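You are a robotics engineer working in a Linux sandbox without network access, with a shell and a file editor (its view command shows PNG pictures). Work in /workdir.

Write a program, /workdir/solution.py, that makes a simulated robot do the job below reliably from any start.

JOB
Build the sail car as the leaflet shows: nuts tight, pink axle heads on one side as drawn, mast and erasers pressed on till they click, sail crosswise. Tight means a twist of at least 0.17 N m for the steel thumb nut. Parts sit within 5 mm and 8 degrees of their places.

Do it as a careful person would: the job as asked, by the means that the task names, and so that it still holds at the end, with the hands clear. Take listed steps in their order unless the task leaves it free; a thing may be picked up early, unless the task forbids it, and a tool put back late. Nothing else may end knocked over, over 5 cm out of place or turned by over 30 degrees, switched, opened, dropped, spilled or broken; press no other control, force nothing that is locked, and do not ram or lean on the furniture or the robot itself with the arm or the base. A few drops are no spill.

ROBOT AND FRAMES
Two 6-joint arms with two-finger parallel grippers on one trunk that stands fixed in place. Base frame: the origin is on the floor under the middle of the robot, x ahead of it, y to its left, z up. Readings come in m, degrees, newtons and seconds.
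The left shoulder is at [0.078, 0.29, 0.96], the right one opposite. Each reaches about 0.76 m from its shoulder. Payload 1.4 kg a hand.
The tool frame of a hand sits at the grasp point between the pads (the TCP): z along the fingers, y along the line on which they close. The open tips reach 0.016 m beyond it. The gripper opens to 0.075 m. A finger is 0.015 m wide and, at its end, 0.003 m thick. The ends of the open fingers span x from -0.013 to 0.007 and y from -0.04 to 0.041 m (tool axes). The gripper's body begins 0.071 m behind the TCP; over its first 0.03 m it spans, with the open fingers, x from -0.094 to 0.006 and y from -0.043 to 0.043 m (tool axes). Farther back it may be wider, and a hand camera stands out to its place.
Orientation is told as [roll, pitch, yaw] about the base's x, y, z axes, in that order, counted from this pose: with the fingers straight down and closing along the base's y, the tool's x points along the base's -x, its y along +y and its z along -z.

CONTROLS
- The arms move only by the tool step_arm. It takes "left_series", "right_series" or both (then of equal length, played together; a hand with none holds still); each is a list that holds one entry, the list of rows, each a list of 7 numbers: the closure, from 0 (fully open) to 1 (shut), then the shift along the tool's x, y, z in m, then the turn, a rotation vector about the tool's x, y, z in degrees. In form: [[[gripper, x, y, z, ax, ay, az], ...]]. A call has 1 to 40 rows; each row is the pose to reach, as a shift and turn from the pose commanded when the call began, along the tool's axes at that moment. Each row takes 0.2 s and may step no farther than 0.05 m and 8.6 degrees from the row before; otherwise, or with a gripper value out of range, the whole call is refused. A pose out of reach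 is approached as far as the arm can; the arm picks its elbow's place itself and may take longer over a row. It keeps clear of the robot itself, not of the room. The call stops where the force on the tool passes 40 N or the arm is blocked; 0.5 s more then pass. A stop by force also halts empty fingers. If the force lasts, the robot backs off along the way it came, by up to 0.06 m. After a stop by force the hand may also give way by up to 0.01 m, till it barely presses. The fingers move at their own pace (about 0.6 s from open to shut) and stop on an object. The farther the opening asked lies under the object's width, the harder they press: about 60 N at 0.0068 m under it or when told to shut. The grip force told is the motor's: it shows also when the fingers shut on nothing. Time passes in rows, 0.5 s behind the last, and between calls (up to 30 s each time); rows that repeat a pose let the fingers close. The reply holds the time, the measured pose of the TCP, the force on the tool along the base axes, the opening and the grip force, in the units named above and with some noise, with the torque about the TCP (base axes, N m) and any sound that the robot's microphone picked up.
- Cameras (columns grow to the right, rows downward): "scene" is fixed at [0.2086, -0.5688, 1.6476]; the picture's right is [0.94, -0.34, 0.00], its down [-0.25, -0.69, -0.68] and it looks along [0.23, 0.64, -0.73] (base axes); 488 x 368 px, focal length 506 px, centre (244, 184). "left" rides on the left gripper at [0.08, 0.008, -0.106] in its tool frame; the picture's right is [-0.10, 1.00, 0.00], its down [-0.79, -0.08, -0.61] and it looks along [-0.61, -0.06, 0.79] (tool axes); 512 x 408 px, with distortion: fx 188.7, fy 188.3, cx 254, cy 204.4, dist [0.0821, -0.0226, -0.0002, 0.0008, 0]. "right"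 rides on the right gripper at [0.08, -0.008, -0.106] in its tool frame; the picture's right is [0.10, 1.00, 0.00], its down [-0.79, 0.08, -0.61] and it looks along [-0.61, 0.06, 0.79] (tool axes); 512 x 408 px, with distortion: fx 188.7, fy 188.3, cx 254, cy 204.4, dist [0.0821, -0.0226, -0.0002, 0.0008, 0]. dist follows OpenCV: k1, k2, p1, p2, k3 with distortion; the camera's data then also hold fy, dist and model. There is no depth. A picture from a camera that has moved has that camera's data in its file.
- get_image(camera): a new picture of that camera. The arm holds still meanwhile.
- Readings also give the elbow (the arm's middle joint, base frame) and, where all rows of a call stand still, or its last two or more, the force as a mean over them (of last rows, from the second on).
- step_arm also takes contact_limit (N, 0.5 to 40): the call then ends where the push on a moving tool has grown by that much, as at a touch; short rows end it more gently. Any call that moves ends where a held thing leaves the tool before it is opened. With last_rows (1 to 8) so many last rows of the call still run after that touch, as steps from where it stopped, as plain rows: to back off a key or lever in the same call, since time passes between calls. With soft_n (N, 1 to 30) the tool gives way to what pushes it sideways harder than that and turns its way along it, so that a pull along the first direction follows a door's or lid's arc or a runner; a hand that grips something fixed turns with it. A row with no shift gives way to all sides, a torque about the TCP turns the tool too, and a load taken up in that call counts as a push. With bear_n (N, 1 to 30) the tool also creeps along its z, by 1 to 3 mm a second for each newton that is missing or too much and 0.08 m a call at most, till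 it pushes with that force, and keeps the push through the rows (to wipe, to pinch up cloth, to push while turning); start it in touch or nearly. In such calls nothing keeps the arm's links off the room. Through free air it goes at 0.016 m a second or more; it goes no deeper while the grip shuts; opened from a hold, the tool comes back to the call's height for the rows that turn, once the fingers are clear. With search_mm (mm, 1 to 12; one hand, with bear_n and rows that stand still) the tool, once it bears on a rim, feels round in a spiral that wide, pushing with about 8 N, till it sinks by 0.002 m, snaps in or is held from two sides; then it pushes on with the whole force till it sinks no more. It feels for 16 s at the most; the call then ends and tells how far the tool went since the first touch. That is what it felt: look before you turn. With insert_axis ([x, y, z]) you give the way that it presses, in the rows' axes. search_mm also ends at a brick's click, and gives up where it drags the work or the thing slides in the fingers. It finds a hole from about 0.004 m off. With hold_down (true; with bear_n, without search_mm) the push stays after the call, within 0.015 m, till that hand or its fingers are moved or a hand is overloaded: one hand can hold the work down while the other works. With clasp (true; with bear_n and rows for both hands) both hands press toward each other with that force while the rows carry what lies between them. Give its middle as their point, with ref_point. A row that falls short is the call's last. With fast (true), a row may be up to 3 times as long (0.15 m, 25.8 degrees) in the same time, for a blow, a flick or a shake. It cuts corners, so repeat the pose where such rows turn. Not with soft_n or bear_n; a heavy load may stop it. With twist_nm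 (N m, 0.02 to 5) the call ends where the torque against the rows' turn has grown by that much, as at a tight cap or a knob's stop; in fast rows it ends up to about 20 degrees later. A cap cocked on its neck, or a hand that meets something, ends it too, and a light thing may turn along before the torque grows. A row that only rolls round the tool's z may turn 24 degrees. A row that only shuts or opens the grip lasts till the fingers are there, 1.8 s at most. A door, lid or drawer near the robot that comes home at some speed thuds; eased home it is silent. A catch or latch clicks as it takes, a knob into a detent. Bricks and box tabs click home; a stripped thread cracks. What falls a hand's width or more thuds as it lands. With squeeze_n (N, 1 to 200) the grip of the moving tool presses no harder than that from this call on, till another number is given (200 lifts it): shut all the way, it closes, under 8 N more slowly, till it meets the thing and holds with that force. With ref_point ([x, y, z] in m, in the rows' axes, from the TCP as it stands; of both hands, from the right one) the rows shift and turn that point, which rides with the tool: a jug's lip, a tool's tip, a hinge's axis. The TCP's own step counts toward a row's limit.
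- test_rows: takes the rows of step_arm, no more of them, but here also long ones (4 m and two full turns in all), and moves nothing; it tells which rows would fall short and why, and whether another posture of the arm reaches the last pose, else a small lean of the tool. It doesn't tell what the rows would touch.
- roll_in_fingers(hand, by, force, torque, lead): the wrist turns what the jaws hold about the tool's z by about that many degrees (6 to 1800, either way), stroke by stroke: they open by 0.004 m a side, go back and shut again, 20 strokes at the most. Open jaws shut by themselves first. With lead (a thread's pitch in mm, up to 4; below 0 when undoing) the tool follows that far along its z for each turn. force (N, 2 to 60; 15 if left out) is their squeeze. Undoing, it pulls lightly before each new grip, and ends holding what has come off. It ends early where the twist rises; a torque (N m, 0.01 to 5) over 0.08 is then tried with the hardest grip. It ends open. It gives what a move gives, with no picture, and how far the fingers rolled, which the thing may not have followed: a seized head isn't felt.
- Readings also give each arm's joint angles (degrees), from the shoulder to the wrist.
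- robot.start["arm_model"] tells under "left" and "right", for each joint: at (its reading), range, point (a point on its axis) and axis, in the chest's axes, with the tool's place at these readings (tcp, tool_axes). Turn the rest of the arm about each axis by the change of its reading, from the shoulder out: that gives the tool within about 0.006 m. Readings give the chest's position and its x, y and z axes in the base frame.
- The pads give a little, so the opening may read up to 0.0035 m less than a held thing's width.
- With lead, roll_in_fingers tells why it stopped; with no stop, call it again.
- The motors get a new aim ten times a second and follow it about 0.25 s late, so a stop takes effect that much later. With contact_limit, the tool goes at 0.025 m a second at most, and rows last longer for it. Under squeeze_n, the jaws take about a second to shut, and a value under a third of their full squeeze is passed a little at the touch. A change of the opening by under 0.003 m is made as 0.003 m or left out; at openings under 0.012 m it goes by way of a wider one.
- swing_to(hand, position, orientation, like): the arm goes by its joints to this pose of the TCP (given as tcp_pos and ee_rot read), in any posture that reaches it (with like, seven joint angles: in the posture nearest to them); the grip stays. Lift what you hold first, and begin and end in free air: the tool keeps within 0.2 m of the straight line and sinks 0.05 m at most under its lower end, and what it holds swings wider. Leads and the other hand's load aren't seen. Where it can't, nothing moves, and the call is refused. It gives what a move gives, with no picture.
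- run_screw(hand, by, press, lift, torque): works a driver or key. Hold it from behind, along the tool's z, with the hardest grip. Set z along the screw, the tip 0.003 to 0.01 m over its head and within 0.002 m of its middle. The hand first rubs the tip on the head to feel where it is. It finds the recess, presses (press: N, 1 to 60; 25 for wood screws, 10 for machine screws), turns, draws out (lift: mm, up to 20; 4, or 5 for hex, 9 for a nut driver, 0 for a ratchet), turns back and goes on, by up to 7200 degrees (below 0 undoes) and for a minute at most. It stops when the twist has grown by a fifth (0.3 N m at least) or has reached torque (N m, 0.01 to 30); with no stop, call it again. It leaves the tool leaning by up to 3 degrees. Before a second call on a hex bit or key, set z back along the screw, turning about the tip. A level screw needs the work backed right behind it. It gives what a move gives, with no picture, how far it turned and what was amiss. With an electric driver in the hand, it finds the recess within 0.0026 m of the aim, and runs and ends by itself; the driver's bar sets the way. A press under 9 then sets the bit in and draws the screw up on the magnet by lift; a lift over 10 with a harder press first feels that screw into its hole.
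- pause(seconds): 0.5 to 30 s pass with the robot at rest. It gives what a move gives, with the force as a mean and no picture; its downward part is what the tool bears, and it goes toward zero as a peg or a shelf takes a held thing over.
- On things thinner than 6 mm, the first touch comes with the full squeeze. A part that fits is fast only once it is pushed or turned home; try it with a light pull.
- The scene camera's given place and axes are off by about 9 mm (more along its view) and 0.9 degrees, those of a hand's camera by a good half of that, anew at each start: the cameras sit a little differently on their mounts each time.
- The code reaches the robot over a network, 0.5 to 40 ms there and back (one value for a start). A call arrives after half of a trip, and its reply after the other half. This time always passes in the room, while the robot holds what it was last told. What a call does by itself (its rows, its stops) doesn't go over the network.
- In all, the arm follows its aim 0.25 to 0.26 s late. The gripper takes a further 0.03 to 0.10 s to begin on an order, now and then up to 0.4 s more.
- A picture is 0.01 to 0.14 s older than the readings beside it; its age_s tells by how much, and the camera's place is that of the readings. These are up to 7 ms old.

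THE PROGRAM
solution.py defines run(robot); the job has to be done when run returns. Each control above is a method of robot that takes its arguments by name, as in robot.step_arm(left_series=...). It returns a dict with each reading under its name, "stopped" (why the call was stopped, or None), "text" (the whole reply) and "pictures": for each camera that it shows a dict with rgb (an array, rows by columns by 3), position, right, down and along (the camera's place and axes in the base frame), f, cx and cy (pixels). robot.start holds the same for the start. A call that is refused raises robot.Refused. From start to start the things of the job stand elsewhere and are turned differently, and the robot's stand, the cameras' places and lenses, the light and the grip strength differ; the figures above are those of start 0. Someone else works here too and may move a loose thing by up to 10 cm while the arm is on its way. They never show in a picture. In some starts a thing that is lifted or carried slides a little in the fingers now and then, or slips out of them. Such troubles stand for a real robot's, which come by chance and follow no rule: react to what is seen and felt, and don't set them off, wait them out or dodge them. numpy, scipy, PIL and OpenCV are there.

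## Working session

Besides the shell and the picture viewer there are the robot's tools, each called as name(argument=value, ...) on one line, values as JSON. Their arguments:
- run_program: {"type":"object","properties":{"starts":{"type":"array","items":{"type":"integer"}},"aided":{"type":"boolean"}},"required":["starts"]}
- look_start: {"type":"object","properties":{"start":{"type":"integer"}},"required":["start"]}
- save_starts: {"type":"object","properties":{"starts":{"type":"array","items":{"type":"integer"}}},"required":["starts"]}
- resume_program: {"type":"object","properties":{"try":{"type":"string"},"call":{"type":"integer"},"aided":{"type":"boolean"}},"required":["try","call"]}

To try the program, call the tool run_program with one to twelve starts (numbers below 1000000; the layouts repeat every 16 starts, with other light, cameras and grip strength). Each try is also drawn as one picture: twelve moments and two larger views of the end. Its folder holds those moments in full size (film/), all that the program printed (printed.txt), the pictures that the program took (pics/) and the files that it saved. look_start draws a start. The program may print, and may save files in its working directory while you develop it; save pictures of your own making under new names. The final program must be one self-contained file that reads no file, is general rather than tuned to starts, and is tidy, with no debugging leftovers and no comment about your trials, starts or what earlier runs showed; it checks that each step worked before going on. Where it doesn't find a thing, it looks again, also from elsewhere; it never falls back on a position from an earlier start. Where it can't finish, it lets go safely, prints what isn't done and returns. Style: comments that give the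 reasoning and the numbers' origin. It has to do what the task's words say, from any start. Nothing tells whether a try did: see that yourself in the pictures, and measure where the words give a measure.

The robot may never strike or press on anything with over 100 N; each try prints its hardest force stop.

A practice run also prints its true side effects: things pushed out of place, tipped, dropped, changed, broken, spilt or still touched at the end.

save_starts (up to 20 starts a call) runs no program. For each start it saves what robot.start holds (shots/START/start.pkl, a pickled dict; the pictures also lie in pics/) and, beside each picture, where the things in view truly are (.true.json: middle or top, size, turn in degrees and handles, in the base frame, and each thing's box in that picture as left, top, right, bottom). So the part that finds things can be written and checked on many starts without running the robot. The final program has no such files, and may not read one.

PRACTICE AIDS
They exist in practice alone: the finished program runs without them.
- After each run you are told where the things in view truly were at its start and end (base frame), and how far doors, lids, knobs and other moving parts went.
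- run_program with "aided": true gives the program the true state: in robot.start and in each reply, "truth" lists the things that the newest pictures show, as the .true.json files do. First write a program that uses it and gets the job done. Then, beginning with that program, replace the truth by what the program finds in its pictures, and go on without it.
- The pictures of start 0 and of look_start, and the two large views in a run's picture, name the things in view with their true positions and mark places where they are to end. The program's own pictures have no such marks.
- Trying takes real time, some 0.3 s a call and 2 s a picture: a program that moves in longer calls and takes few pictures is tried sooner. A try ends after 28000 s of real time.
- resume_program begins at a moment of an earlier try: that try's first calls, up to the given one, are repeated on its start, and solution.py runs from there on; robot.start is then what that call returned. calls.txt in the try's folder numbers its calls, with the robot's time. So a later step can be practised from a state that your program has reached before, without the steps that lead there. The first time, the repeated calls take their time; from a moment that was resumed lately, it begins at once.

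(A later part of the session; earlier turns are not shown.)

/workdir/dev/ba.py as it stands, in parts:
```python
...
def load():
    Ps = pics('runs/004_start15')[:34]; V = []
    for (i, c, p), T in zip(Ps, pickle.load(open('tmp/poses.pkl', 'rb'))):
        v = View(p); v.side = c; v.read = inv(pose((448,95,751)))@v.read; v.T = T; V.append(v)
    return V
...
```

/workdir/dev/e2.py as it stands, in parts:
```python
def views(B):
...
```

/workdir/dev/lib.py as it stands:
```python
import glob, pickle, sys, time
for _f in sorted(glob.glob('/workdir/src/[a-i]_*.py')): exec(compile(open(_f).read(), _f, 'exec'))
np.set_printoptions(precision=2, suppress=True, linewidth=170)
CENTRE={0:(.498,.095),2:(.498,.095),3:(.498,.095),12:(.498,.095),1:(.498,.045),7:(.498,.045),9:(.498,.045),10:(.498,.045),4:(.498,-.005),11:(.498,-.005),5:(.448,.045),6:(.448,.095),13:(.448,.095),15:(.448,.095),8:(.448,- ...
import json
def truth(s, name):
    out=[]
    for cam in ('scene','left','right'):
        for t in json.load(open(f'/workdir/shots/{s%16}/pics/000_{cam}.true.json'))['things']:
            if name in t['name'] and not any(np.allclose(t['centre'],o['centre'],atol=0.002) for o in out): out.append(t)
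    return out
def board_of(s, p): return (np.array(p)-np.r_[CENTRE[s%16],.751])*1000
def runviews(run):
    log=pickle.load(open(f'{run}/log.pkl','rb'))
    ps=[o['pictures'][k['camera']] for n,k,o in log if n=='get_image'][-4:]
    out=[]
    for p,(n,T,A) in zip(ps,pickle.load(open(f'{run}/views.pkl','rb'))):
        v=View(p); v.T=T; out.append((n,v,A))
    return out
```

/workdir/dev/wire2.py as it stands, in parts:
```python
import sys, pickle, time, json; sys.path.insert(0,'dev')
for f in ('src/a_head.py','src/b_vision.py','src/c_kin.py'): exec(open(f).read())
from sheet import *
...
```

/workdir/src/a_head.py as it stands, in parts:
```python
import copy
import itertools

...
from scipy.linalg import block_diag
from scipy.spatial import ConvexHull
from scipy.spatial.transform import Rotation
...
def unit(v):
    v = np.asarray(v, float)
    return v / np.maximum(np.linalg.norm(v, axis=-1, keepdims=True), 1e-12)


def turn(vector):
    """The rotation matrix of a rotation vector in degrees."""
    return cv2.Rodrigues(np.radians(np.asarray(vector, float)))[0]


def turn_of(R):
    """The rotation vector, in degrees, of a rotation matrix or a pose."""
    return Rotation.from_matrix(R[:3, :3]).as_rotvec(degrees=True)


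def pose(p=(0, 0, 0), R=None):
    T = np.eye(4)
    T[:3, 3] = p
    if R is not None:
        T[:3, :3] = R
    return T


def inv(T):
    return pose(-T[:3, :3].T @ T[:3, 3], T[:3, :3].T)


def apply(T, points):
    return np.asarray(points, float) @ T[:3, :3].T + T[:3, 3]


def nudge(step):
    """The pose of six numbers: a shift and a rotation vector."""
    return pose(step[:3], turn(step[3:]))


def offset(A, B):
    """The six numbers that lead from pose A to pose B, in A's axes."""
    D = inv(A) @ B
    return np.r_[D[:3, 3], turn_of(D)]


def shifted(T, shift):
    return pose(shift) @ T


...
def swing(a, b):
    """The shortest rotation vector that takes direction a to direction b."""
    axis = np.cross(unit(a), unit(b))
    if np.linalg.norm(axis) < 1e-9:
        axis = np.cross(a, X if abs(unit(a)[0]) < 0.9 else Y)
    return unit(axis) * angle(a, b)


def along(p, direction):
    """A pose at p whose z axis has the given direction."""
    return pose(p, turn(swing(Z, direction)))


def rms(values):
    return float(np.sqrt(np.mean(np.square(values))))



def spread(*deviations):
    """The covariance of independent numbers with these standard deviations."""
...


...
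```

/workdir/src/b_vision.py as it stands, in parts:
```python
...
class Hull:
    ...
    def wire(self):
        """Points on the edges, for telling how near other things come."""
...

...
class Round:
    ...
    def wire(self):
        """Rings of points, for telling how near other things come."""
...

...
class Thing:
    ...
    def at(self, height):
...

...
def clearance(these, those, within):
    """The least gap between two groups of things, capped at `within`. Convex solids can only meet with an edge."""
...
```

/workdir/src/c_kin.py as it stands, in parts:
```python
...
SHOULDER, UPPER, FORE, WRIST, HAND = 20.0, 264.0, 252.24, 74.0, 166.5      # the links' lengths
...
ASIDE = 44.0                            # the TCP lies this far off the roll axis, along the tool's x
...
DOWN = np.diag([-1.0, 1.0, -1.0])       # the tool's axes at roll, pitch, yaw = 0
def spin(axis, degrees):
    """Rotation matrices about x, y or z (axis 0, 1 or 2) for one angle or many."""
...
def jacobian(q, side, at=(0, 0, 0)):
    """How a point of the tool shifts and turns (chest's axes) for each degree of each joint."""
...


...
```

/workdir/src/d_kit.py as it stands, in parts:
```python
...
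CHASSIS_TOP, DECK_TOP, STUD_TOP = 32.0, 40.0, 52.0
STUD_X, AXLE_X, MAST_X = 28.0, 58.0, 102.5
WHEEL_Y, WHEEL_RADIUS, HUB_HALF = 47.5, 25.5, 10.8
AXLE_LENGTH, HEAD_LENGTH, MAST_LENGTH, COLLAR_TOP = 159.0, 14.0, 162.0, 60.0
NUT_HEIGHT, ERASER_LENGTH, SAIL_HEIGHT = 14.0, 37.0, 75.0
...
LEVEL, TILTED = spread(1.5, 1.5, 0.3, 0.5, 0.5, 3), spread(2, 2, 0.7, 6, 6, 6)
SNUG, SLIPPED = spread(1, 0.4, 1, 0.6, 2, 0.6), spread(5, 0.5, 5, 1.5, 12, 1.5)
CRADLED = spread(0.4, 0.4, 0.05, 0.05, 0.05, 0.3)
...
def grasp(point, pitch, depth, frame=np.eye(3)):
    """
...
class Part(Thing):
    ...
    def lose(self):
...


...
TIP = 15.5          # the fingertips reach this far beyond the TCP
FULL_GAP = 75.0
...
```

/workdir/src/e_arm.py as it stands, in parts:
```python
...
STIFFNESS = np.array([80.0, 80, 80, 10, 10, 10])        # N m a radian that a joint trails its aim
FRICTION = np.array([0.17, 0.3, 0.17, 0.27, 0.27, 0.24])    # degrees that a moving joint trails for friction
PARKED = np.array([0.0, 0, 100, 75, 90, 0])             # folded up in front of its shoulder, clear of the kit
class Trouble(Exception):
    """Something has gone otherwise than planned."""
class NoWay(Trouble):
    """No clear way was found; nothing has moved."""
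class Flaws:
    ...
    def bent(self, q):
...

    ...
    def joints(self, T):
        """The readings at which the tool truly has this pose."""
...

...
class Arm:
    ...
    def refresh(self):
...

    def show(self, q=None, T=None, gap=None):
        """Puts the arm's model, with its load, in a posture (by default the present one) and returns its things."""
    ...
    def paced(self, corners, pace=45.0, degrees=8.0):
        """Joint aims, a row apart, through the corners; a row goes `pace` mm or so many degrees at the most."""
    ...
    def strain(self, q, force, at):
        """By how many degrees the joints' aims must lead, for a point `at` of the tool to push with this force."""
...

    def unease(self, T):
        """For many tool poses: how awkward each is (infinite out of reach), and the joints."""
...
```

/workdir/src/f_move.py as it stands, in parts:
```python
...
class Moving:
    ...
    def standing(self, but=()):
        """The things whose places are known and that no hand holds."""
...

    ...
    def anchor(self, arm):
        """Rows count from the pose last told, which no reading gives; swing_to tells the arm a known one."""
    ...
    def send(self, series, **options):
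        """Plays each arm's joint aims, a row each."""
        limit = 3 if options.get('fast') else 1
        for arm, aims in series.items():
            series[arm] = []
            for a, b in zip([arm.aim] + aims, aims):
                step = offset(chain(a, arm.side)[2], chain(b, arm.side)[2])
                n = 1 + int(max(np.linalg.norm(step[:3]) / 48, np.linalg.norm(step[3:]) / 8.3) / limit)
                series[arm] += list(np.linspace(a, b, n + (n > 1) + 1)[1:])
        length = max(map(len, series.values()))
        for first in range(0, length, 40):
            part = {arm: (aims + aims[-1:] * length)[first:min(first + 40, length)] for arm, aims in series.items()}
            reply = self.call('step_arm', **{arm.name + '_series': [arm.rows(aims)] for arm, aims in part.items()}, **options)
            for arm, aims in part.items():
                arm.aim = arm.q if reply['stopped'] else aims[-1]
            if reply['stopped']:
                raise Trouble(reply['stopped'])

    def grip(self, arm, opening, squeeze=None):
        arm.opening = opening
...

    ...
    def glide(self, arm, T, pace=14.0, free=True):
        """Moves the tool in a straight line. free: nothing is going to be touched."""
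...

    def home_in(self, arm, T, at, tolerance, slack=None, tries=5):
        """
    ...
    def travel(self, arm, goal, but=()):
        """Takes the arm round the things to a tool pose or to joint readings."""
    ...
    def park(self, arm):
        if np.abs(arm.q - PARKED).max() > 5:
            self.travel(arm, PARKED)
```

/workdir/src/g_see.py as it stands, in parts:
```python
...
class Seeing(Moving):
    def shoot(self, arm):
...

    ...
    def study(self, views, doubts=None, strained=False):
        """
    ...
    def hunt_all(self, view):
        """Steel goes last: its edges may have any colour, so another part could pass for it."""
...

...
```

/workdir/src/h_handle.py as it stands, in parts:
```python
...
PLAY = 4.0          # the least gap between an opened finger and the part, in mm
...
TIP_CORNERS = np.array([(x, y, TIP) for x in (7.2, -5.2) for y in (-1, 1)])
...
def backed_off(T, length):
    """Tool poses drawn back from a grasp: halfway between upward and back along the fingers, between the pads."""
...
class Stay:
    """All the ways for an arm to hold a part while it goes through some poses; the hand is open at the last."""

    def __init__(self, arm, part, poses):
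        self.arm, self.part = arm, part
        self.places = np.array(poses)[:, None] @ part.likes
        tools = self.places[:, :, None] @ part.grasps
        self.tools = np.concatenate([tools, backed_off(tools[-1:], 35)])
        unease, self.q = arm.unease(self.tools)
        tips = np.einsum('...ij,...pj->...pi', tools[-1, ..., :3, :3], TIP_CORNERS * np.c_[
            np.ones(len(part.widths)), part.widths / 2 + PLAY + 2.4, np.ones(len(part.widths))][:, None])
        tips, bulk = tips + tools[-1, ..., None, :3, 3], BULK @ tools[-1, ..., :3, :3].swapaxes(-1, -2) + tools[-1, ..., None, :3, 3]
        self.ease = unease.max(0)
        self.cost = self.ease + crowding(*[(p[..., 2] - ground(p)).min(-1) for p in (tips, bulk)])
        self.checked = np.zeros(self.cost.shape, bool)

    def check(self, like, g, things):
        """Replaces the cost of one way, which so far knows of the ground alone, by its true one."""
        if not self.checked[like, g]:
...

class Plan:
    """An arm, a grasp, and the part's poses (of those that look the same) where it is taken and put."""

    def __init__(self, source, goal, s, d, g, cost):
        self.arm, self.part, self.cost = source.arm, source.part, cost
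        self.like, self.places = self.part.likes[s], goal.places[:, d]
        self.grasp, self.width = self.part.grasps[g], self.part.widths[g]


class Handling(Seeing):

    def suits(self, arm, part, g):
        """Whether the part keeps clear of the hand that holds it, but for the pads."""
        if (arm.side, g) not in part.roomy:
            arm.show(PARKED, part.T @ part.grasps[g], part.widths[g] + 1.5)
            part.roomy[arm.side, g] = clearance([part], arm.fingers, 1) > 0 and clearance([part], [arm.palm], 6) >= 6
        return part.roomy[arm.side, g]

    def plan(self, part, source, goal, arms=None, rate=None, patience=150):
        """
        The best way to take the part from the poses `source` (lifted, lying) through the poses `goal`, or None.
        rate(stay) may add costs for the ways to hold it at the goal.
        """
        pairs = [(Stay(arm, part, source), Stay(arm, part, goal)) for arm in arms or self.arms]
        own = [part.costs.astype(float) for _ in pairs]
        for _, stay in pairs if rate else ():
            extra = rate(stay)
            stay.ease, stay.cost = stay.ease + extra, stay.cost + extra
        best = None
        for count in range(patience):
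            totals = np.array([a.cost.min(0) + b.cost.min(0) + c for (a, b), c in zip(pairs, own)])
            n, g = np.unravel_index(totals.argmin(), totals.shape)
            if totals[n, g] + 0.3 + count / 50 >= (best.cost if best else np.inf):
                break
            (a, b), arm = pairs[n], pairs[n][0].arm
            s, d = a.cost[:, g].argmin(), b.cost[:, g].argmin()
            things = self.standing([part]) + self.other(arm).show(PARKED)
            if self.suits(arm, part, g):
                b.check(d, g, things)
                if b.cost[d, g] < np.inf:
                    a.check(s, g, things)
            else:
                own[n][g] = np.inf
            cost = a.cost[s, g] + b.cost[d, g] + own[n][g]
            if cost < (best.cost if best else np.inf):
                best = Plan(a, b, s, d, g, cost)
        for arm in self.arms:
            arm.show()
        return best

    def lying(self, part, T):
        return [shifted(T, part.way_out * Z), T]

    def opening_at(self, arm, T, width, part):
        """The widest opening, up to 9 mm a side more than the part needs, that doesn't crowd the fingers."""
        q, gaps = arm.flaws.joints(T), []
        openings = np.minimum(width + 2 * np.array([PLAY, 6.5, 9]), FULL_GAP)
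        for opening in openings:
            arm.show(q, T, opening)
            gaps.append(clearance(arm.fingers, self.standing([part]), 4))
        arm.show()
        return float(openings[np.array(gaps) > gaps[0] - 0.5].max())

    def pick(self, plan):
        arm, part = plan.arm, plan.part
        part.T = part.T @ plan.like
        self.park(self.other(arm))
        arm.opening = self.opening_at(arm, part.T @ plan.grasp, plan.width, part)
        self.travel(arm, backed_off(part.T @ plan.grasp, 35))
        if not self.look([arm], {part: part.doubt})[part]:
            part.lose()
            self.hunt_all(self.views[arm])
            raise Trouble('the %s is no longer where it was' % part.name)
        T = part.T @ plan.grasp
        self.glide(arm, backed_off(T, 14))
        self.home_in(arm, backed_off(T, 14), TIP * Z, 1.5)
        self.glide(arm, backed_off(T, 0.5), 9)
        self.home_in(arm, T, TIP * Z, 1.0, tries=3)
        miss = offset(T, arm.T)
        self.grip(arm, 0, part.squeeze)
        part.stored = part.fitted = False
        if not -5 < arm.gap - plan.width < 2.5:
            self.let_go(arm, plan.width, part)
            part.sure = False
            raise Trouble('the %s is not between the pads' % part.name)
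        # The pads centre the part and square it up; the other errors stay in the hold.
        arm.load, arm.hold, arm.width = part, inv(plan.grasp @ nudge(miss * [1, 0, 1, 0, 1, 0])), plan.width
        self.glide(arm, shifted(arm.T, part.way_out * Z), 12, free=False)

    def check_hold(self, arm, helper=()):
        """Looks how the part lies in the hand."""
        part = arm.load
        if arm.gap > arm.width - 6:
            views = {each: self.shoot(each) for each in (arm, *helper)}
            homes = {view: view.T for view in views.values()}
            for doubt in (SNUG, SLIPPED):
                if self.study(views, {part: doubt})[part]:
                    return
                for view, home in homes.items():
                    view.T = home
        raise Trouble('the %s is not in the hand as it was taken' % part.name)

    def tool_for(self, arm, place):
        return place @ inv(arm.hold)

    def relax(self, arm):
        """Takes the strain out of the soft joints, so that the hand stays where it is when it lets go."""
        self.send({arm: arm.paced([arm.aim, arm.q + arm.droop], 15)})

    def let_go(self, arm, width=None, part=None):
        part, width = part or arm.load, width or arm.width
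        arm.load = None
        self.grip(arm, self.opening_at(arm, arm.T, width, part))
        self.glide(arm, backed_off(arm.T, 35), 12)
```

View /workdir/start0/pics/000_scene.png

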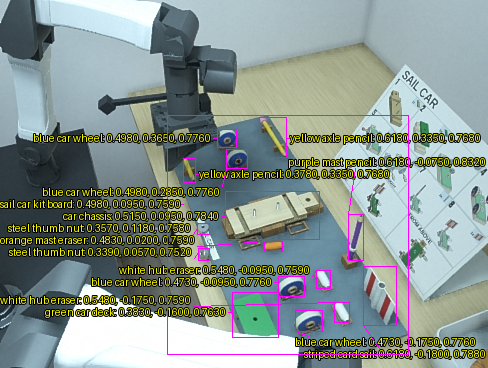

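```bash
cd /workdir; python - <<'E'
import re
p='src/h_handle.py'; s=open(p).read()
s=s[:s.index('class Handling(Seeing):')]
s+='''class Handling(Seeing):

    def suits(self, arm, part, g):
        """Whether the part keeps clear of the hand that holds it, but for the pads."""
        if (arm.side, g) not in part.roomy:
            arm.show(PARKED, part.T @ part.grasps[g], part.widths[g] + 1.5)
            part.roomy[arm.side, g] = clearance([part], arm.fingers, 1) > 0 and clearance([part], [arm.palm], 6) >= 6
        return part.roomy[arm.side, g]

    def stays(self, part, poses, arms, way=None):
        return [Stay(arm, part, poses, way) for arm in arms]

    def match(self, sources, goals, patience=120):
        """The best plan that leads from one of the stays to the same arm's other one, or None."""
        part, pairs, best, count = sources[0].part, list(zip(sources, goals)), None, 0
        own = [part.costs.astype(float) for _ in pairs]
        while count < patience:
            totals = np.array([a.cost.min(0) + b.cost.min(0) + c for (a, b), c in zip(pairs, own)])
            n, g = np.unravel_index(totals.argmin(), totals.shape)
            if totals[n, g] + 0.3 + count / 50 >= (best.cost if best else np.inf):
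                break
            (a, b), arm = pairs[n], pairs[n][0].arm
            if not self.suits(arm, part, g):
                own[n][g] = np.inf
                continue
            s, d, other = a.cost[:, g].argmin(), b.cost[:, g].argmin(), self.other(arm)
            things = self.standing([part]) + (other.show() if other.load else other.show(PARKED))
            b.check(d, g, things)
            if b.cost[d, g] < np.inf:
                a.check(s, g, things)
            cost, count = a.cost[s, g] + b.cost[d, g] + own[n][g], count + 1
            if cost < (best.cost if best else np.inf):
                best = Plan(a, b, s, d, g, cost)
        for arm in self.arms:
            arm.show()
        return best

    def lying(self, part, T):
        return [shifted(T, part.way_out * Z), T]

    def free_places(self, part):
        """Poses in which the part could lie on the board, away from the other things and from the car's lanes."""
        points = np.vstack([apply(thing.T, thing.wire) for thing in self.standing([part, self.shelf])])
        obstacles = cKDTree(points[points[:, 2] > 1, :2])
        grid = np.array([(x, y, 0.0) for x in range(-130, 131, 10) for y in range(-330, 331, 10)])
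        for rest in part.rests:
            for yaw in [0] if part.round and abs(rest[2, 2]) > 0.99 else range(0, 360, 30):
                T = pose(R=spin(2, yaw)) @ rest
                T = shifted(T, -apply(T, part.middle) * [1, 1, 0])
                outline = (grid[:, None] + apply(T, part.wire[::1 + len(part.wire) // 30]))[..., :2]
                room = obstacles.query(outline, distance_upper_bound=35)[0].min(1)
                cost = (np.maximum(32 - room, 0) / 10) ** 2 + np.linalg.norm(grid - part.centre, axis=1) / 200
                cost += 4 * in_lanes(outline).any(1)
                cost[(room < 10) | (np.abs(outline) > (145, 345)).any((1, 2))] = np.inf
                for _ in range(3):
                    if cost.min() < np.inf:
                        yield cost.min(), shifted(T, grid[cost.argmin()])
                        cost[np.linalg.norm(grid - grid[cost.argmin()], axis=1) < 120] = np.inf

    def detour(self, part, goals, worth=np.inf):
        """A plan that lays the part down where it can be taken better for its goal; None if none costs less than `worth`."""
        sources, ways = self.stays(part, self.lying(part, part.T), self.arms), []
        for cost, T in self.free_places(part):
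            rests = self.stays(part, self.lying(part, T), self.arms)
            onward = [rest for rest in rests if any(goal.arm is rest.arm for goal in goals)]
            # A place that doesn't lead to the goal yet may still be a step toward it.
            ways.append((cost + hope(sources, rests) + min(hope(onward, goals), 60 + 20 * self.random.random()), cost, T))
        best = worth, None
        for least, cost, T in sorted(ways, key=lambda way: way[0])[:25]:
            if least + 1 < best[0]:
                rests = self.stays(part, self.lying(part, T), self.arms)
                first = self.match(sources, rests, 40)
                second = first and self.match([rest for rest in rests if any(goal.arm is rest.arm for goal in goals)], goals, 40)
                if first and cost + first.cost + (second.cost if second else 80) < best[0]:
                    best = cost + first.cost + (second.cost if second else 80), first
        return best[1]

    def opening_at(self, arm, T, width, part):
        """The widest opening, up to 9 mm a side more than the part needs, that doesn't crowd the fingers."""
        q, gaps = arm.flaws.joints(T), []
        openings = np.minimum(width + 2 * np.array([PLAY, 6.5, 9]), FULL_GAP)
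        for opening in openings:
            arm.show(q, T, opening)
            gaps.append(clearance(arm.fingers, self.standing([part]), 4))
        arm.show()
        return float(openings[np.array(gaps) > gaps[0] - 0.5].max())

    def take(self, plan):
        """Goes to the part, looks at it once more from close by, and grips it."""
        arm, part = plan.arm, plan.part
        part.T = part.T @ plan.like
        self.park(self.other(arm))
        arm.opening = self.opening_at(arm, part.T @ plan.grasp, plan.width, part)
        self.travel(arm, backed_off(part.T @ plan.grasp, 35))
        if not self.look([arm], {part: part.doubt})[part]:
            part.lose()
            self.hunt_all(self.views[arm])
            raise Trouble('the %s is no longer where it was' % part.name)
        T = part.T @ plan.grasp
        self.glide(arm, backed_off(T, 14))
        self.home_in(arm, backed_off(T, 14), TIP * Z, 1.5)
        self.glide(arm, backed_off(T, 0.5), 9)
        self.home_in(arm, T, TIP * Z, 1.0, tries=3)
        miss = offset(T, arm.T)
        self.grip(arm, 0, part.squeeze)
        part.stored = part.fitted = False
        if not -5 < arm.gap - plan.width < 2.5:
            self.let_go(arm, plan.width, part)
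            part.sure = False
            raise Trouble('the %s is not between the pads' % part.name)
        # The pads centre the part and square it up; the other errors stay in the hold.
        arm.load, arm.hold, arm.width = part, inv(plan.grasp @ nudge(miss * [1, 0, 1, 0, 1, 0])), plan.width

    def carry(self, plan):
        """Takes the part to the first of the plan's places."""
        self.take(plan)
        self.glide(plan.arm, shifted(plan.arm.T, plan.part.way_out * Z), 12, free=False)
        self.travel(plan.arm, self.tool_for(plan.arm, plan.places[0]))

    def bring(self, part, poses, arms=None, way=None):
        """
        Carries a part to the first of the poses, in a grasp that serves for them all and for pressing it along
        `way`. Where no good grasp does, the part is first laid down otherwise. Returns the arm and the last pose.
        """
        arms = arms or self.arms
        for _ in range(4):
            self.seek(part)
            goals = self.stays(part, poses, arms, way)
            plan = self.match(self.stays(part, self.lying(part, part.T), arms), goals)
            ideal = min((goal.cost.min(0) + part.costs).min() for goal in goals)
            # Each further grasp may fail, so a detour has to gain much.
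            detour = (not plan or plan.cost > ideal + 12) and self.detour(part, goals, plan.cost - 8 if plan else np.inf)
            if detour:
                self.carry(detour)
                self.lay_down(detour.arm, detour.places[-1])
            elif plan:
                self.carry(plan)
                return plan.arm, plan.places[-1]
            else:
                break
        raise NoWay('no way to take the %s to its place' % part.name)

    def lay_down(self, arm, place):
        part = arm.load
        self.check_hold(arm)
        self.glide(arm, self.tool_for(arm, shifted(place, 4 * Z)), 9)
        self.glide(arm, self.tool_for(arm, shifted(place, -1.5 * Z)), 5, free=False)
        self.let_go(arm)
        part.T, part.doubt = place, LEVEL
        if not self.look([arm], {part: LEVEL + spread(3, 3, 0, 0, 0, 5)})[part]:
            part.lose()

    def check_hold(self, arm, mates=None):
        """Looks how the part lies in the hand, and where the things are that it is to meet (thing: covariance)."""
        part = arm.load
        if arm.gap > arm.width - 6:
            view = self.shoot(arm)
            for doubt in (SNUG, SLIPPED):
                view.T = arm.T @ arm.mount
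                if self.study({arm: view}, {part: doubt, **(mates or {})})[part]:
                    return
        raise Trouble('the %s is not in the hand as it was taken' % part.name)

    def tool_for(self, arm, place):
        return place @ inv(arm.hold)

    def relax(self, arm):
        """Takes the strain out of the soft joints, so that the hand stays where it is when it lets go."""
        if np.abs(arm.q + arm.droop - arm.aim).max() > 0.7:
            self.send({arm: arm.paced([arm.aim, arm.q + arm.droop], 15)})

    def let_go(self, arm, width=None, part=None):
        part, width = part or arm.load, width or arm.width
        self.relax(arm)
        arm.load = None
        self.grip(arm, self.opening_at(arm, arm.T, width, part))
        self.glide(arm, backed_off(arm.T, 35), 12)
'''
s=s.replace('''    def __init__(self, arm, part, poses):
        self.arm, self.part = arm, part
''','''    def __init__(self, arm, part, poses, way=None):
        self.arm, self.part = arm, part
''')
s=s.replace('''        self.ease = unease.max(0)
''','''        self.ease = unease.max(0)
        if way is not None:
            # The wrist is the softest: the part is best pressed along a line that passes near it.
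            wrists = tools[-1, ..., :3, :] @ [-ASIDE, 0, -HAND, 1]
            self.ease += (np.linalg.norm(np.cross(wrists - poses[-1][:3, 3], way), axis=-1) / 60) ** 2
''')
s=s.replace('''class Plan:''','''def hope(sources, goals):
    """The least that a plan between the stays can cost."""
    return min((a.cost.min(0) + b.cost.min(0) + a.part.costs).min() for a, b in zip(sources, goals))


def in_lanes(points):
    """Whether points lie where the fingers work on the wheels, the axles and the hub erasers."""
    x, y = np.abs(points[..., 0]), points[..., 1]
    return (np.abs(x - AXLE_X) < 32) & (y > -150) & (y < 250)


class Plan:''')
s=s.replace('"""All the ways for an arm to hold a part while it goes through some poses; the hand is open at the last."""',
'"""All the ways for an arm to hold a part through some poses; at the last it presses along `way` and opens."""')
open(p,'w').write(s)

p='src/a_head.py'; s=open(p).read()
s=s.replace('from scipy.spatial import ConvexHull','from scipy.spatial import ConvexHull, cKDTree')
s=s.replace("    return float(np.sqrt(np.mean(np.square(values))))\n\n\n\n","    return float(np.sqrt(np.mean(np.square(values))))\n\n\n")
open(p,'w').write(s)

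p='src/f_move.py'; s=open(p).read()
s=s.replace('''            for arm, aims in part.items():
                arm.aim = arm.q if reply['stopped'] else aims[-1]
            if reply['stopped']:
''','''            for arm, aims in part.items():
                arm.aim = aims[-1]
                if reply['stopped']:
                    self.anchor(arm)
            if reply['stopped']:
''')
s=s.replace('''        if np.abs(arm.q - PARKED).max() > 5:''','''        if np.abs(arm.q - PARKED).max() > 5 and not arm.load:''')
open(p,'w').write(s)
E
cat > src/i_build.py <<'E'


# ---------------------------------------------------------------------------------------------
# Putting parts together.
# ---------------------------------------------------------------------------------------------

def hinged(thing, point, shift, tilt):
    """The covariance of a thing that may be shifted a little and tilted about a point."""
    lever = np.eye(6)
    lever[:3, 3:] = np.radians(np.cross(np.eye(3), thing.centre - point)).T
    return lever @ spread(shift, shift, shift, tilt, tilt, tilt) @ lever.T


class Fitting(Handling):

    def short_of(self, arm, place, way):
        return (place[:3, 3] - arm.load.p) @ way

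    def enter(self, arm, place, way, rim, lead, tolerance, mates):
        """
        Starts the load into or onto its mate. `rim` mm before its place it could be stopped by the mate's rim;
        its point `lead` comes first. It is tried lightly, and again a little aside, till it passes the rim.
        """
        for attempt in range(12):
            aside = np.cross(way, self.random.normal(size=3)) * tolerance * min(attempt, 6) / 4
            hover = shifted(place, aside - (rim + 2.5) * way)
            if attempt or self.short_of(arm, place, way) > rim + 8:
                self.glide(arm, self.tool_for(arm, shifted(hover, -1.5 * way)), 9, free=not attempt)
            self.check_hold(arm, mates)
            self.home_in(arm, self.tool_for(arm, hover), apply(arm.hold, lead), tolerance, way, 4)
            self.glide(arm, self.tool_for(arm, shifted(hover, 9 * way)), 5, free=False)
            if self.short_of(arm, place, way) < rim - 2.5:
                return
        raise Trouble('the %s does not go in' % arm.load.name)

    def feed(self, arm, place, way):
        """Slides the load toward its place, in strides that can't build up much force. Returns the mm left."""
        left = self.short_of(arm, place, way)
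        while True:
            before, stride = left, min(25, left + 2.5)
            self.glide(arm, self.tool_for(arm, shifted(place, (stride - left) * way)), 8, free=False)
            left = self.short_of(arm, place, way)
            if left < 1.5 or before - left < stride / 2:
                return left

    def slide_home(self, arm, place, way, enough=2.0):
        """Feeds the load; where it catches, it is drawn back a little and tried a little aside."""
        for attempt in range(6):
            aside = np.cross(way, self.random.normal(size=3)) * min(attempt, 3) / 2
            left = self.feed(arm, shifted(place, aside), way)
            if left < enough:
                return
            self.glide(arm, self.tool_for(arm, shifted(place, -(left + 5) * way)), 8, free=False)
        raise Trouble('the %s sticks on its way' % arm.load.name)

    def bearing(self, arm, place, way, force):
        """The aim at which the load, as far as it has got on its line, pushes along `way` with this force."""
        q = arm.flaws.joints(self.tool_for(arm, shifted(place, -self.short_of(arm, place, way) * way)))
        return q + arm.droop + arm.strain(q, force * way, arm.hold[:3, 3])

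    def press(self, arm, place, way, backing=None):
        """
        Presses ever harder till it clicks. backing: the place of the other hand's load, which pushes back 4 N
        harder. Push fits take up to 30 N; the arm is stopped as blocked once a joint trails its aim by 18 degrees.
        """
        self.heard = ''
        for force in range(3, 34, 3):
            aims = {arm: self.bearing(arm, place, way, force)}
            if backing is not None:
                aims[self.other(arm)] = self.bearing(self.other(arm), backing, -way, force + 4)
            if 'click' in self.heard or any(np.abs(aim - each.q).max() > 16.5 for each, aim in aims.items()):
                break
            self.send({each: list(np.linspace(each.aim, aim, 4)[1:]) for each, aim in aims.items()})
        aims = {arm: self.bearing(arm, place, way, 0)}
        if backing is not None:
            aims[self.other(arm)] = self.bearing(self.other(arm), backing, -way, 1)
        self.send({each: list(np.linspace(each.aim, aim, 7)[1:]) for each, aim in aims.items()})
        return 'click' in self.heard

    def confirm(self, arm, part, place, within=3.0):
        """Looks whether a part that has been let go sits in its place."""
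        part.T, part.doubt = place, spread(1, 1, 1, 1.5, 1.5, 1.5)
        if not self.look([arm], {part: spread(1.5, 1.5, 1.5, 2, 2, 2)})[part]:
            part.lose()
            raise Trouble('the %s has not stayed in its place' % part.name)
        miss = offset(place, part.T)
        part.fitted = np.linalg.norm(miss[:3]) < within and np.linalg.norm(miss[3:5 if part.round else 6]) < 5
        if not part.fitted:
            raise Trouble('the %s sits %.0f mm off' % (part.name, np.linalg.norm(miss[:3])))


# ---------------------------------------------------------------------------------------------
# Screwing a nut down. The thread rises 1 mm a turn, and the nut has six turns to go.
# ---------------------------------------------------------------------------------------------

NUT_SEAT = DECK_TOP + NUT_HEIGHT / 2        # the height of a seated nut's middle
NUT_OPEN, NUT_LIGHT = 36.0, 21.8            # openings: 6 mm clear on each side, and a squeeze of about 15 N
TIGHT, TIGHT_ENOUGH = 0.33, 0.25            # N m: the 0.17 asked for, with room for the joints' friction


class Screwing(Fitting):

    def around(self, nut, pitch, yaws):
        """Tool poses with the nut's head in the middle of the pads and the fingertips clear of the deck."""
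        R = spin(1, -pitch) @ DOWN
        T = pose(2 * Z - R @ [-1.5, 0, TIP - 7.5], R)
        T[2, 3] += max(0, DECK_TOP + 1.7 - nut.p[2] - apply(T, TIP_CORNERS * [1, 0, 1])[:, 2].min())
        return np.array([pose(nut.p, spin(2, yaw)) @ T for yaw in yaws])

    def best_stroke(self, nut):
        """The arm, the tool's pitch and the yaws (10 degrees apart, clockwise) of the longest easy stroke."""
        strokes, yaws = [], np.arange(720, 0, -10)
        for arm, pitch in itertools.product(self.arms, range(0, 41, 5)):
            cost, q = arm.unease(self.around(nut, pitch, yaws))
            first = 0
            for i in range(1, len(yaws)):
                if cost[i] > 4 or cost[i - 1] > 4 or np.abs(q[i] - q[i - 1]).max() > 16:
                    first = i
                strokes.append((10 * (i - first) - 2 * pitch - 5 * cost[first:i + 1].mean(), arm, pitch, slice(first, i + 1)))
        checked = {}
        for _, arm, pitch, span in sorted(strokes, key=lambda stroke: -stroke[0]):
            if len(yaws[span]) < 6:
                break
            things = self.standing([nut, self.deck]) + self.other(arm).show(PARKED)
            for yaw, T in zip(yaws[span] % 360, self.around(nut, pitch, yaws[span])):
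                if (arm, pitch, yaw) not in checked:
                    arm.show(arm.flaws.joints(T), T, NUT_OPEN)
                    checked[arm, pitch, yaw] = (clearance(arm.fingers, things, 3) >= 3
                                                and clearance([arm.palm] + arm.links, things, 15) >= 15)
                if not checked[arm, pitch, yaw]:
                    break
            else:
                for each in self.arms:
                    each.show()
                return arm, pitch, yaws[span]
        raise NoWay('no hand can turn the nut')

    def sweep(self, arm, opening, poses, **options):
        """Gives the fingers two rows to get to the opening, and swings the tool through the poses."""
        arm.opening = opening
        corners = [arm.aim] + [arm.flaws.joints(T) + arm.droop for T in poses]
        self.send({arm: [arm.aim] * 2 + arm.paced(corners, 45, 22)}, fast=True, **options)

    def twist(self, arm, nut):
        """The clockwise twist on the nut, from how far the joints trail; each is in doubt by its friction."""
        J = jacobian(arm.flaws.bent(arm.q), arm.side, apply(inv(arm.T), nut.p)).T * np.r_[[0.001 * np.degrees(1)] * 3, [1] * 3]
        lag = arm.aim - arm.droop - arm.q
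        lag[5] -= np.clip(lag[5], -FRICTION[5], FRICTION[5])
        doubt = np.radians([0.4, 0.4, 0.4, 0.3, 0.3, 0.1]) * STIFFNESS
        loads = spread(2, 2, 4, 0.1, 0.1, 1)        # what forces and torques the pads can pass on
        return -(loads @ J.T @ np.linalg.solve(J @ loads @ J.T + spread(*doubt), np.radians(lag) * STIFFNESS))[5]

    def tighten(self, arm, nut, pitch, yaw):
        """
        Turns on in small steps with the hardest grip, and returns the greatest twist. The pads slip on the steel
        till they bear on its corners, which are 30 degrees apart.
        """
        poses = self.around(nut, pitch, yaw - np.arange(0, 46, 2.5))
        self.sweep(arm, NUT_OPEN, poses[:1])
        self.home_in(arm, poses[0], apply(inv(poses[0]), nut.p), 0.8, tries=4)
        self.grip(arm, 0, 200)
        lead, most = arm.aim - arm.flaws.joints(poses[0]), 0
        for T in poses[1:]:
            self.send({arm: [arm.flaws.joints(T) + lead]})
            if abs(apply(inv(arm.T), nut.p)[0] - apply(inv(T), nut.p)[0]) > 3 or arm.gap < 21:
                break       # the pads are rolling off
            most = max(most, self.twist(arm, nut))
            if most > TIGHT:
                break
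        self.relax(arm)
        self.grip(arm, NUT_OPEN)
        return most

    def screw_down(self, nut):
        arm, pitch, yaws = self.best_stroke(nut)
        middle, twists = len(yaws) // 2 - 2, []
        self.park(self.other(arm))
        arm.opening, start = NUT_OPEN, self.around(nut, pitch, yaws[:1])[0]
        self.travel(arm, backed_off(start, 25))
        for _ in range(8):
            if not self.look([arm], {nut: spread(0.4, 0.4, 1.5, 0.5, 0.5, 0.5)})[nut]:
                nut.lose()
                raise Trouble('the nut is not on its stud')
            nut.T = pose(nut.p)
            if nut.p[2] > NUT_SEAT + 1.3 or twists and twists[-1] < 0.12:
                # The picture tells the height to half a turn; at the seat the light grip just slips.
                left = np.clip(360 * (nut.p[2] - NUT_SEAT - 0.4), 100, 1200)
                for _ in range(int(np.ceil(left / (yaws[0] - yaws[-1])))):
                    self.sweep(arm, NUT_OPEN, self.around(nut, pitch, self.way_back(arm, nut, pitch, yaws, 0)), squeeze_n=200.0)
                    self.sweep(arm, NUT_LIGHT, self.around(nut, pitch, yaws))
                    nut.T = pose(nut.p - Z * np.clip((yaws[0] - yaws[-1]) / 360, 0, nut.p[2] - NUT_SEAT))
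                twists.append(0.12)
                self.grip(arm, NUT_OPEN)
                continue
            self.sweep(arm, NUT_OPEN, self.around(nut, pitch, self.way_back(arm, nut, pitch, yaws, middle)))
            twists.append(self.tighten(arm, nut, pitch, yaws[middle]))
            if twists[-1] > TIGHT or sum(twist > TIGHT_ENOUGH for twist in twists) > 1:
                self.glide(arm, backed_off(arm.T, 35), 12)
                nut.tight = True
                return
        raise Trouble('a nut does not come tight')

    def way_back(self, arm, nut, pitch, yaws, to):
        """The stroke's yaws from the hand's present one to number `to`."""
        now = np.argmin([np.linalg.norm(turn_of(T @ inv(arm.T))) for T in self.around(nut, pitch, yaws)])
        return yaws[np.linspace(now, to, abs(to - now) + 1).round().astype(int)]


# ---------------------------------------------------------------------------------------------
# The leaflet's steps. The chassis (step 1) lies in its cradle.
# ---------------------------------------------------------------------------------------------

AXLE_HEIGHT = 26.2                                  # an axle lies in its groove, 11 mm high, under the deck
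HEAD_END = WHEEL_Y + HUB_HALF + HEAD_LENGTH         # an axle's head lies against the left wheel's hub
SOCKET = 27.0                                       # so deep a pencil's point goes into an eraser
MAST_FOOT = 16.0


class Building(Screwing):

    def on_car(self, p, axis=Z):
        return self.chassis.T @ along(np.array(p, float), axis)

    def approach(self, part, place, way, distance, arms=None, pressed=False):
        """Brings the part to a line that leads along `way` to its place. Returns the arm, and the place as a function of the car's pose."""
        arm, chosen = self.bring(part, [shifted(place, -distance * way), place], arms, way if pressed else None)
        return arm, inv(place) @ chosen

    def fit_deck(self):
        seat = lambda: self.on_car((0, 0, DECK_TOP - 4))
        arm, like = self.approach(self.deck, seat(), -Z, 30)
        self.check_hold(arm, {self.chassis: CRADLED})
        self.enter(arm, seat() @ like, -Z, STUD_TOP - CHASSIS_TOP, 0 * Z, 0.8, {})
        self.slide_home(arm, seat() @ like, -Z)
        self.let_go(arm)
        self.confirm(arm, self.deck, seat() @ like)

    def fit_nut(self, x):
        seat = lambda: self.on_car((x, 0, NUT_SEAT + 6))
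        nut = next((nut for nut in self.nuts if nut.fitted and np.linalg.norm(nut.p - seat()[:3, 3]) < 10), None)
        if not nut:
            nut = min((nut for nut in self.nuts if not nut.fitted), key=lambda nut: nut.p[0])
            arm, like = self.approach(nut, seat(), -Z, 16)
            self.check_hold(arm, {self.chassis: CRADLED})
            self.enter(arm, seat() @ like, -Z, 6, -7 * Z, 0.6, {})
            self.let_go(arm)
            self.confirm(arm, nut, seat() @ like)
        self.screw_down(nut)

    def clear_lanes(self):
        """The mast's eraser may lie where the wheels, axles and hub erasers go."""
        self.seek(self.cap)
        if in_lanes(apply(self.cap.T, self.cap.wire)).any():
            top = self.on_car((MAST_X, 0, MAST_FOOT + MAST_LENGTH - SOCKET))
            plan = self.detour(self.cap, self.stays(self.cap, [shifted(top, (SOCKET + 10) * Z), top], self.arms, -Z))
            if plan:
                self.carry(plan)
                self.lay_down(plan.arm, plan.places[-1])

    def fit_wheel(self, wheel, x, side):
        # The hub passes the chassis by 1.7 mm and the tyre its frame by 2.4 mm.
        seat = along((x, side * (WHEEL_Y + 0.3), WHEEL_RADIUS), Y)
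        arm, like = self.approach(wheel, seat, -Z, 30)
        self.enter(arm, seat @ like, -Z, 16, 0 * Z, 1.0, {self.chassis: CRADLED})
        self.slide_home(arm, seat @ like, -Z)
        self.let_go(arm)
        self.confirm(arm, wheel, seat @ like, 3.5)

    def fit_axle(self, axle, x):
        seat = lambda: self.on_car((x, HEAD_END, AXLE_HEIGHT), -Y)
        rim = AXLE_LENGTH - HEAD_LENGTH
        arm, like = self.approach(axle, seat(), -Y, rim + 14)
        self.enter(arm, seat() @ like, seat()[:3, 2], rim, AXLE_LENGTH * Z, 1.5, {self.chassis: CRADLED})
        self.slide_home(arm, seat() @ like, seat()[:3, 2])
        self.let_go(arm)
        self.confirm(arm, axle, seat() @ like)

    def fit_hub(self, hub, axle):
        seat = lambda: axle.T @ pose((AXLE_LENGTH - SOCKET) * Z)
        arm, like = self.approach(hub, seat(), -axle.axis, SOCKET + 14, [self.right], True)
        back = self.stays(axle, [axle.T], [self.left], axle.axis)
        plan = self.match(back, back)
        if not plan:
            raise NoWay('no way to hold the axle against its eraser')
        self.take(plan)
        home = axle.T
        self.enter(arm, seat() @ like, -axle.axis, SOCKET, 0 * Z, 1.2, {})
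        place = home @ pose((AXLE_LENGTH - SOCKET) * Z) @ inv(plan.like) @ like
        self.feed(arm, place, -home[:3, 2])
        clicked = self.press(arm, place, -home[:3, 2], home)
        self.let_go(arm)
        self.let_go(self.left)
        self.confirm(self.left, axle, home)
        self.confirm(arm, hub, place)

    def fit_mast(self):
        seat = lambda: self.on_car((MAST_X, 0, MAST_FOOT))
        arm, like = self.approach(self.mast, seat(), -Z, CHASSIS_TOP - MAST_FOOT + 12, pressed=True)
        self.check_hold(arm, {self.chassis: CRADLED})
        self.enter(arm, seat() @ like, -Z, CHASSIS_TOP - MAST_FOOT, 0 * Z, 0.6, {})
        self.feed(arm, seat() @ like, -Z)
        clicked = self.press(arm, seat() @ like, -Z)
        self.let_go(arm)
        self.confirm(arm, self.mast, seat() @ like)

    def on_mast(self, height):
        """A pose on the mast, turned as the car is."""
        return pose(self.mast.at(height), turn(swing(Z, self.mast.axis)) @ self.chassis.T[:3, :3])

    def fit_sail(self):
        rim = MAST_LENGTH - COLLAR_TOP
        arm, like = self.approach(self.sail, self.on_mast(COLLAR_TOP), -Z, rim + 14)
        self.check_hold(arm, {self.mast: hinged(self.mast, self.mast.p, 0.3, 0.5)})
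        place = self.on_mast(COLLAR_TOP) @ like
        self.enter(arm, place, -self.mast.axis, rim, 0 * Z, 1.2, {})
        self.slide_home(arm, place, -self.mast.axis)
        self.let_go(arm)
        self.confirm(arm, self.sail, place)

    def fit_cap(self):
        arm, like = self.approach(self.cap, self.on_mast(MAST_LENGTH - SOCKET), -Z, SOCKET + 14, pressed=True)
        self.check_hold(arm, {self.mast: hinged(self.mast, self.mast.p, 0.3, 0.5)})
        place = self.on_mast(MAST_LENGTH - SOCKET) @ like
        self.enter(arm, place, -self.mast.axis, SOCKET, 0 * Z, 1.2, {})
        self.feed(arm, place, -self.mast.axis)
        clicked = self.press(arm, place, -self.mast.axis)
        self.let_go(arm)
        self.confirm(arm, self.cap, place)

    def steps(self):
        yield 'deck', self.fit_deck
        for x in (-STUD_X, STUD_X):
            yield 'nut', partial(self.fit_nut, x)
        yield 'clear', self.clear_lanes
        for wheel, side, x in zip(self.wheels, (1, 1, -1, -1), (AXLE_X, -AXLE_X) * 2):
            yield 'wheel', partial(self.fit_wheel, wheel, x, side)
        for axle, x in zip(self.axles, (-AXLE_X, AXLE_X)):
            yield 'axle', partial(self.fit_axle, axle, x)
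        for hub, axle in zip(self.hubs, self.axles):
            yield 'hub', partial(self.fit_hub, hub, axle)
        yield 'mast', self.fit_mast
        yield 'sail', self.fit_sail
        yield 'cap', self.fit_cap
E
sed -i 's/^import itertools$/import itertools\nfrom functools import partial/' src/a_head.py
cat > dev/mock.py <<'E'
"""Kinematic dry run: perfect arm, no pictures."""
exec(open('/workdir/dev/lib.py').read())
class R:
    class Refused(Exception): pass
    def __init__(s, n): s.start = pickle.load(open(f'/workdir/shots/{n}/start.pkl', 'rb'))
def true_pose(n, t, part):
    c = board_of(n, t['centre'])
    if part.name == 'nut':
        if t['tilt'] < 5 or t['tilt'] > 175:
            return along(c, -Z if n == 13 and c[2] < 0 else Z)
        return pose(c, spin(1, -t['tilt']))
    yaw = CAPYAW[n]; d = np.array([np.cos(np.radians(yaw)), np.sin(np.radians(yaw)), 0])
    if n == 13: d = unit(d - 0.35 * Z)
    return along(c - 18.5 * d, d)
CAPYAW = [169, -24, 65, -29, 159, 3, 20, 162, 158, 156, -32, -7, 90, 14, 121, 73]
class Mock(Building):
    t = 0
    def send(s, series, **o):
        s.t += 0.5 + 0.2 * max(map(len, series.values()))
        for arm, aims in series.items():
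            arm.aim = arm.q = aims[-1]
            arm.gap = max(arm.opening, s.width) if arm.opening < s.width else arm.opening
            arm.refresh()
    width = 0
    def take(s, plan): s.width = plan.width; super().take(plan)
    def look(s, arms, doubts=None, strained=False): return {k: True for k in list(arms) + list(doubts or {})}
    def check_hold(s, arm, mates=None): pass
    def seek(s, part): pass
    def press(s, arm, place, way, backing=None):
        print('    press deg/N', np.abs(arm.strain(arm.q, way, arm.hold[:3, 3])).max().round(2), backing is not None and np.abs(s.left.strain(s.left.q, way, s.left.hold[:3, 3])).max().round(2))
        return True
    def tighten(s, *a): return 0.4
    def best_stroke(s, nut):
        o = super().best_stroke(nut); s.width = 23.6; print('    stroke', o[0].name, o[1], o[2][0] - o[2][-1]); return o
    def carry(s, plan):
        p = plan.part
        if VERBOSE: print('    %s %s cost %.1f src z%s dst z%s at %s q%s' % (p.name, plan.arm.name, plan.cost, np.round((p.T @ plan.like @ plan.grasp)[:3, 2], 2), np.round((plan.places[-1] @ plan.grasp)[:3, 2], 2), np.round(plan.places[-1][:3, 3]), np.round(plan.arm.flaws.joints(plan.places[-1] @ plan.grasp))), 'g', np.round(plan.grasp[:3, 3]))
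        super().carry(plan)
def mock(n):
    c = Mock(R(n))
    for a in c.arms:
        a.flaws.chest = inv(pose(np.r_[CENTRE[n], .751] * 1000)) @ a.chest; a.q = a.aim = PARKED; a.refresh()
    for part, t in zip(c.nuts + [c.cap], truth(n, 'nut') + truth(n, 'orange')):
        part.T = true_pose(n, t, part); part.known = part.sure = True
    return c
VERBOSE = True
if __name__ == '__main__':
    only = sys.argv[2].split(',') if len(sys.argv) > 2 else None
    for n in eval(sys.argv[1]):
        c = mock(n); print('LAYOUT', n, CENTRE[n])
        for name, step in c.steps():
            t0, s0 = time.process_time(), c.t
            VERBOSE = not only or name in only
            try: step()
            except Trouble as t:
                print('  FAIL', name, t)
                for a in c.arms: a.load = None; a.q = a.aim = PARKED; a.refresh()
            if VERBOSE: print('  %s cpu %.1f sim %.0f' % (name, time.process_time() - t0, c.t - s0))
        print('total cpu %.0f sim %.0f' % (time.process_time(), c.t))
E
timeout 500 python dev/mock.py "[4]"
```

```text
LAYOUT 4 (0.498, -0.005)
    deck right cost 4.9 src z[ 0.    0.34 -0.94] dst z[ 0.34  0.   -0.94] at [ 0.  0. 36.] q[ 35.  58.  58.  47. 101.  34.] g [-4.  0. 14.]
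  deck cpu 0.8 sim 19
    nut right cost 1.1 src z[ 0.3   0.17 -0.94] dst z[ 0.26  0.22 -0.94] at [-28.   0.  53.] q[36. 49. 72. 39. 88. -4.] g [-3.  0. 13.]
    stroke right 10 210
  nut cpu 1.3 sim 86
    nut right cost 1.5 src z[ 0.27  0.32 -0.91] dst z[ 0.37  0.21 -0.91] at [28.  0. 53.] q[32. 56. 60. 39. 91.  2.] g [-4.  0. 13.]
    stroke right 35 130
  nut cpu 1.4 sim 102
    mast eraser right cost 2.2 src z[-0.17  0.05 -0.98] dst z[-0.09  0.15 -0.98] at [-101. -106.    8.] q[ 21.  42. 101.  39.  80.  81.] g [11.  0. 17.]
  clear cpu 1.9 sim 16
    wheel left cost 0.4 src z[ 0.17  0.   -0.98] dst z[ 0.5   0.   -0.87] at [58. 48. 26.] q[ 30.  55.  66.  32. 105.  27.] g [-1. 30.  0.]
  wheel cpu 0.3 sim 18
    wheel left cost 0.1 src z[ 0.17  0.   -0.98] dst z[ 0.17  0.   -0.98] at [-58.  48.  26.] q[33. 49. 74. 49. 95. 33.] g [ 1. 30.  0.]
  wheel cpu 0.3 sim 16
    wheel right cost 0.5 src z[ 0.  0. -1.] dst z[ 0.5   0.   -0.87] at [ 58. -48.  26.] q[ 29.  53.  70.  30. 104.  26.] g [ 1. 30.  0.]
  wheel cpu 0.4 sim 18
    wheel right cost 0.1 src z[ 0.  0. -1.] dst z[ 0.17  0.   -0.98] at [-58. -48.  26.] q[32. 47. 77. 47. 95. 32.] g [ 1. 30.  0.]
  wheel cpu 0.4 sim 15
    axle left cost 3.1 src z[-0.16 -0.34 -0.93] dst z[ 0.6  -0.34 -0.72] at [-58.  72.  26.] q[ 26.  35. 137. -35.  88. 110.] g [7. 0. 4.]
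  axle cpu 0.9 sim 28
    axle left cost 2.4 src z[ 0.34 -0.17 -0.93] dst z[ 0.75 -0.17 -0.63] at [58. 72. 26.] q[ 24.  47. 114. -31.  99. 105.] g [7. 0. 5.]
  axle cpu 1.1 sim 24
    hub eraser right cost 15.9 src z[-0.  0. -1.] dst z[-0.17  0.   -0.98] at [-58. -60.  26.] q[ 22.  51.  76.  62.  86. 112.] g [-12.   0.  21.]
  FAIL hub the hub eraser does not go in
  hub cpu 1.3 sim 106
    hub eraser right cost 15.1 src z[-0.  0. -1.] dst z[ 0.17  0.   -0.98] at [ 58. -60.  26.] q[ 20.  58.  64.  49.  93. 110.] g [-12.   0.  21.]
  FAIL hub the hub eraser does not go in
  hub cpu 1.5 sim 141
    mast right cost 5.1 src z[ 0.63  0.11 -0.77] dst z[ 0.56  0.32 -0.77] at [102.   0.  16.] q[28. 58. 55. 27. 89. -1.] g [-3.  0. 82.]
    press deg/N 0.71 False
  mast cpu 0.3 sim 16
  FAIL sail no way to take the sail to its place
  sail cpu 0.5 sim 0
  FAIL cap no way to take the mast eraser to its place
  cap cpu 3.8 sim 0
total cpu 17 sim 606
```

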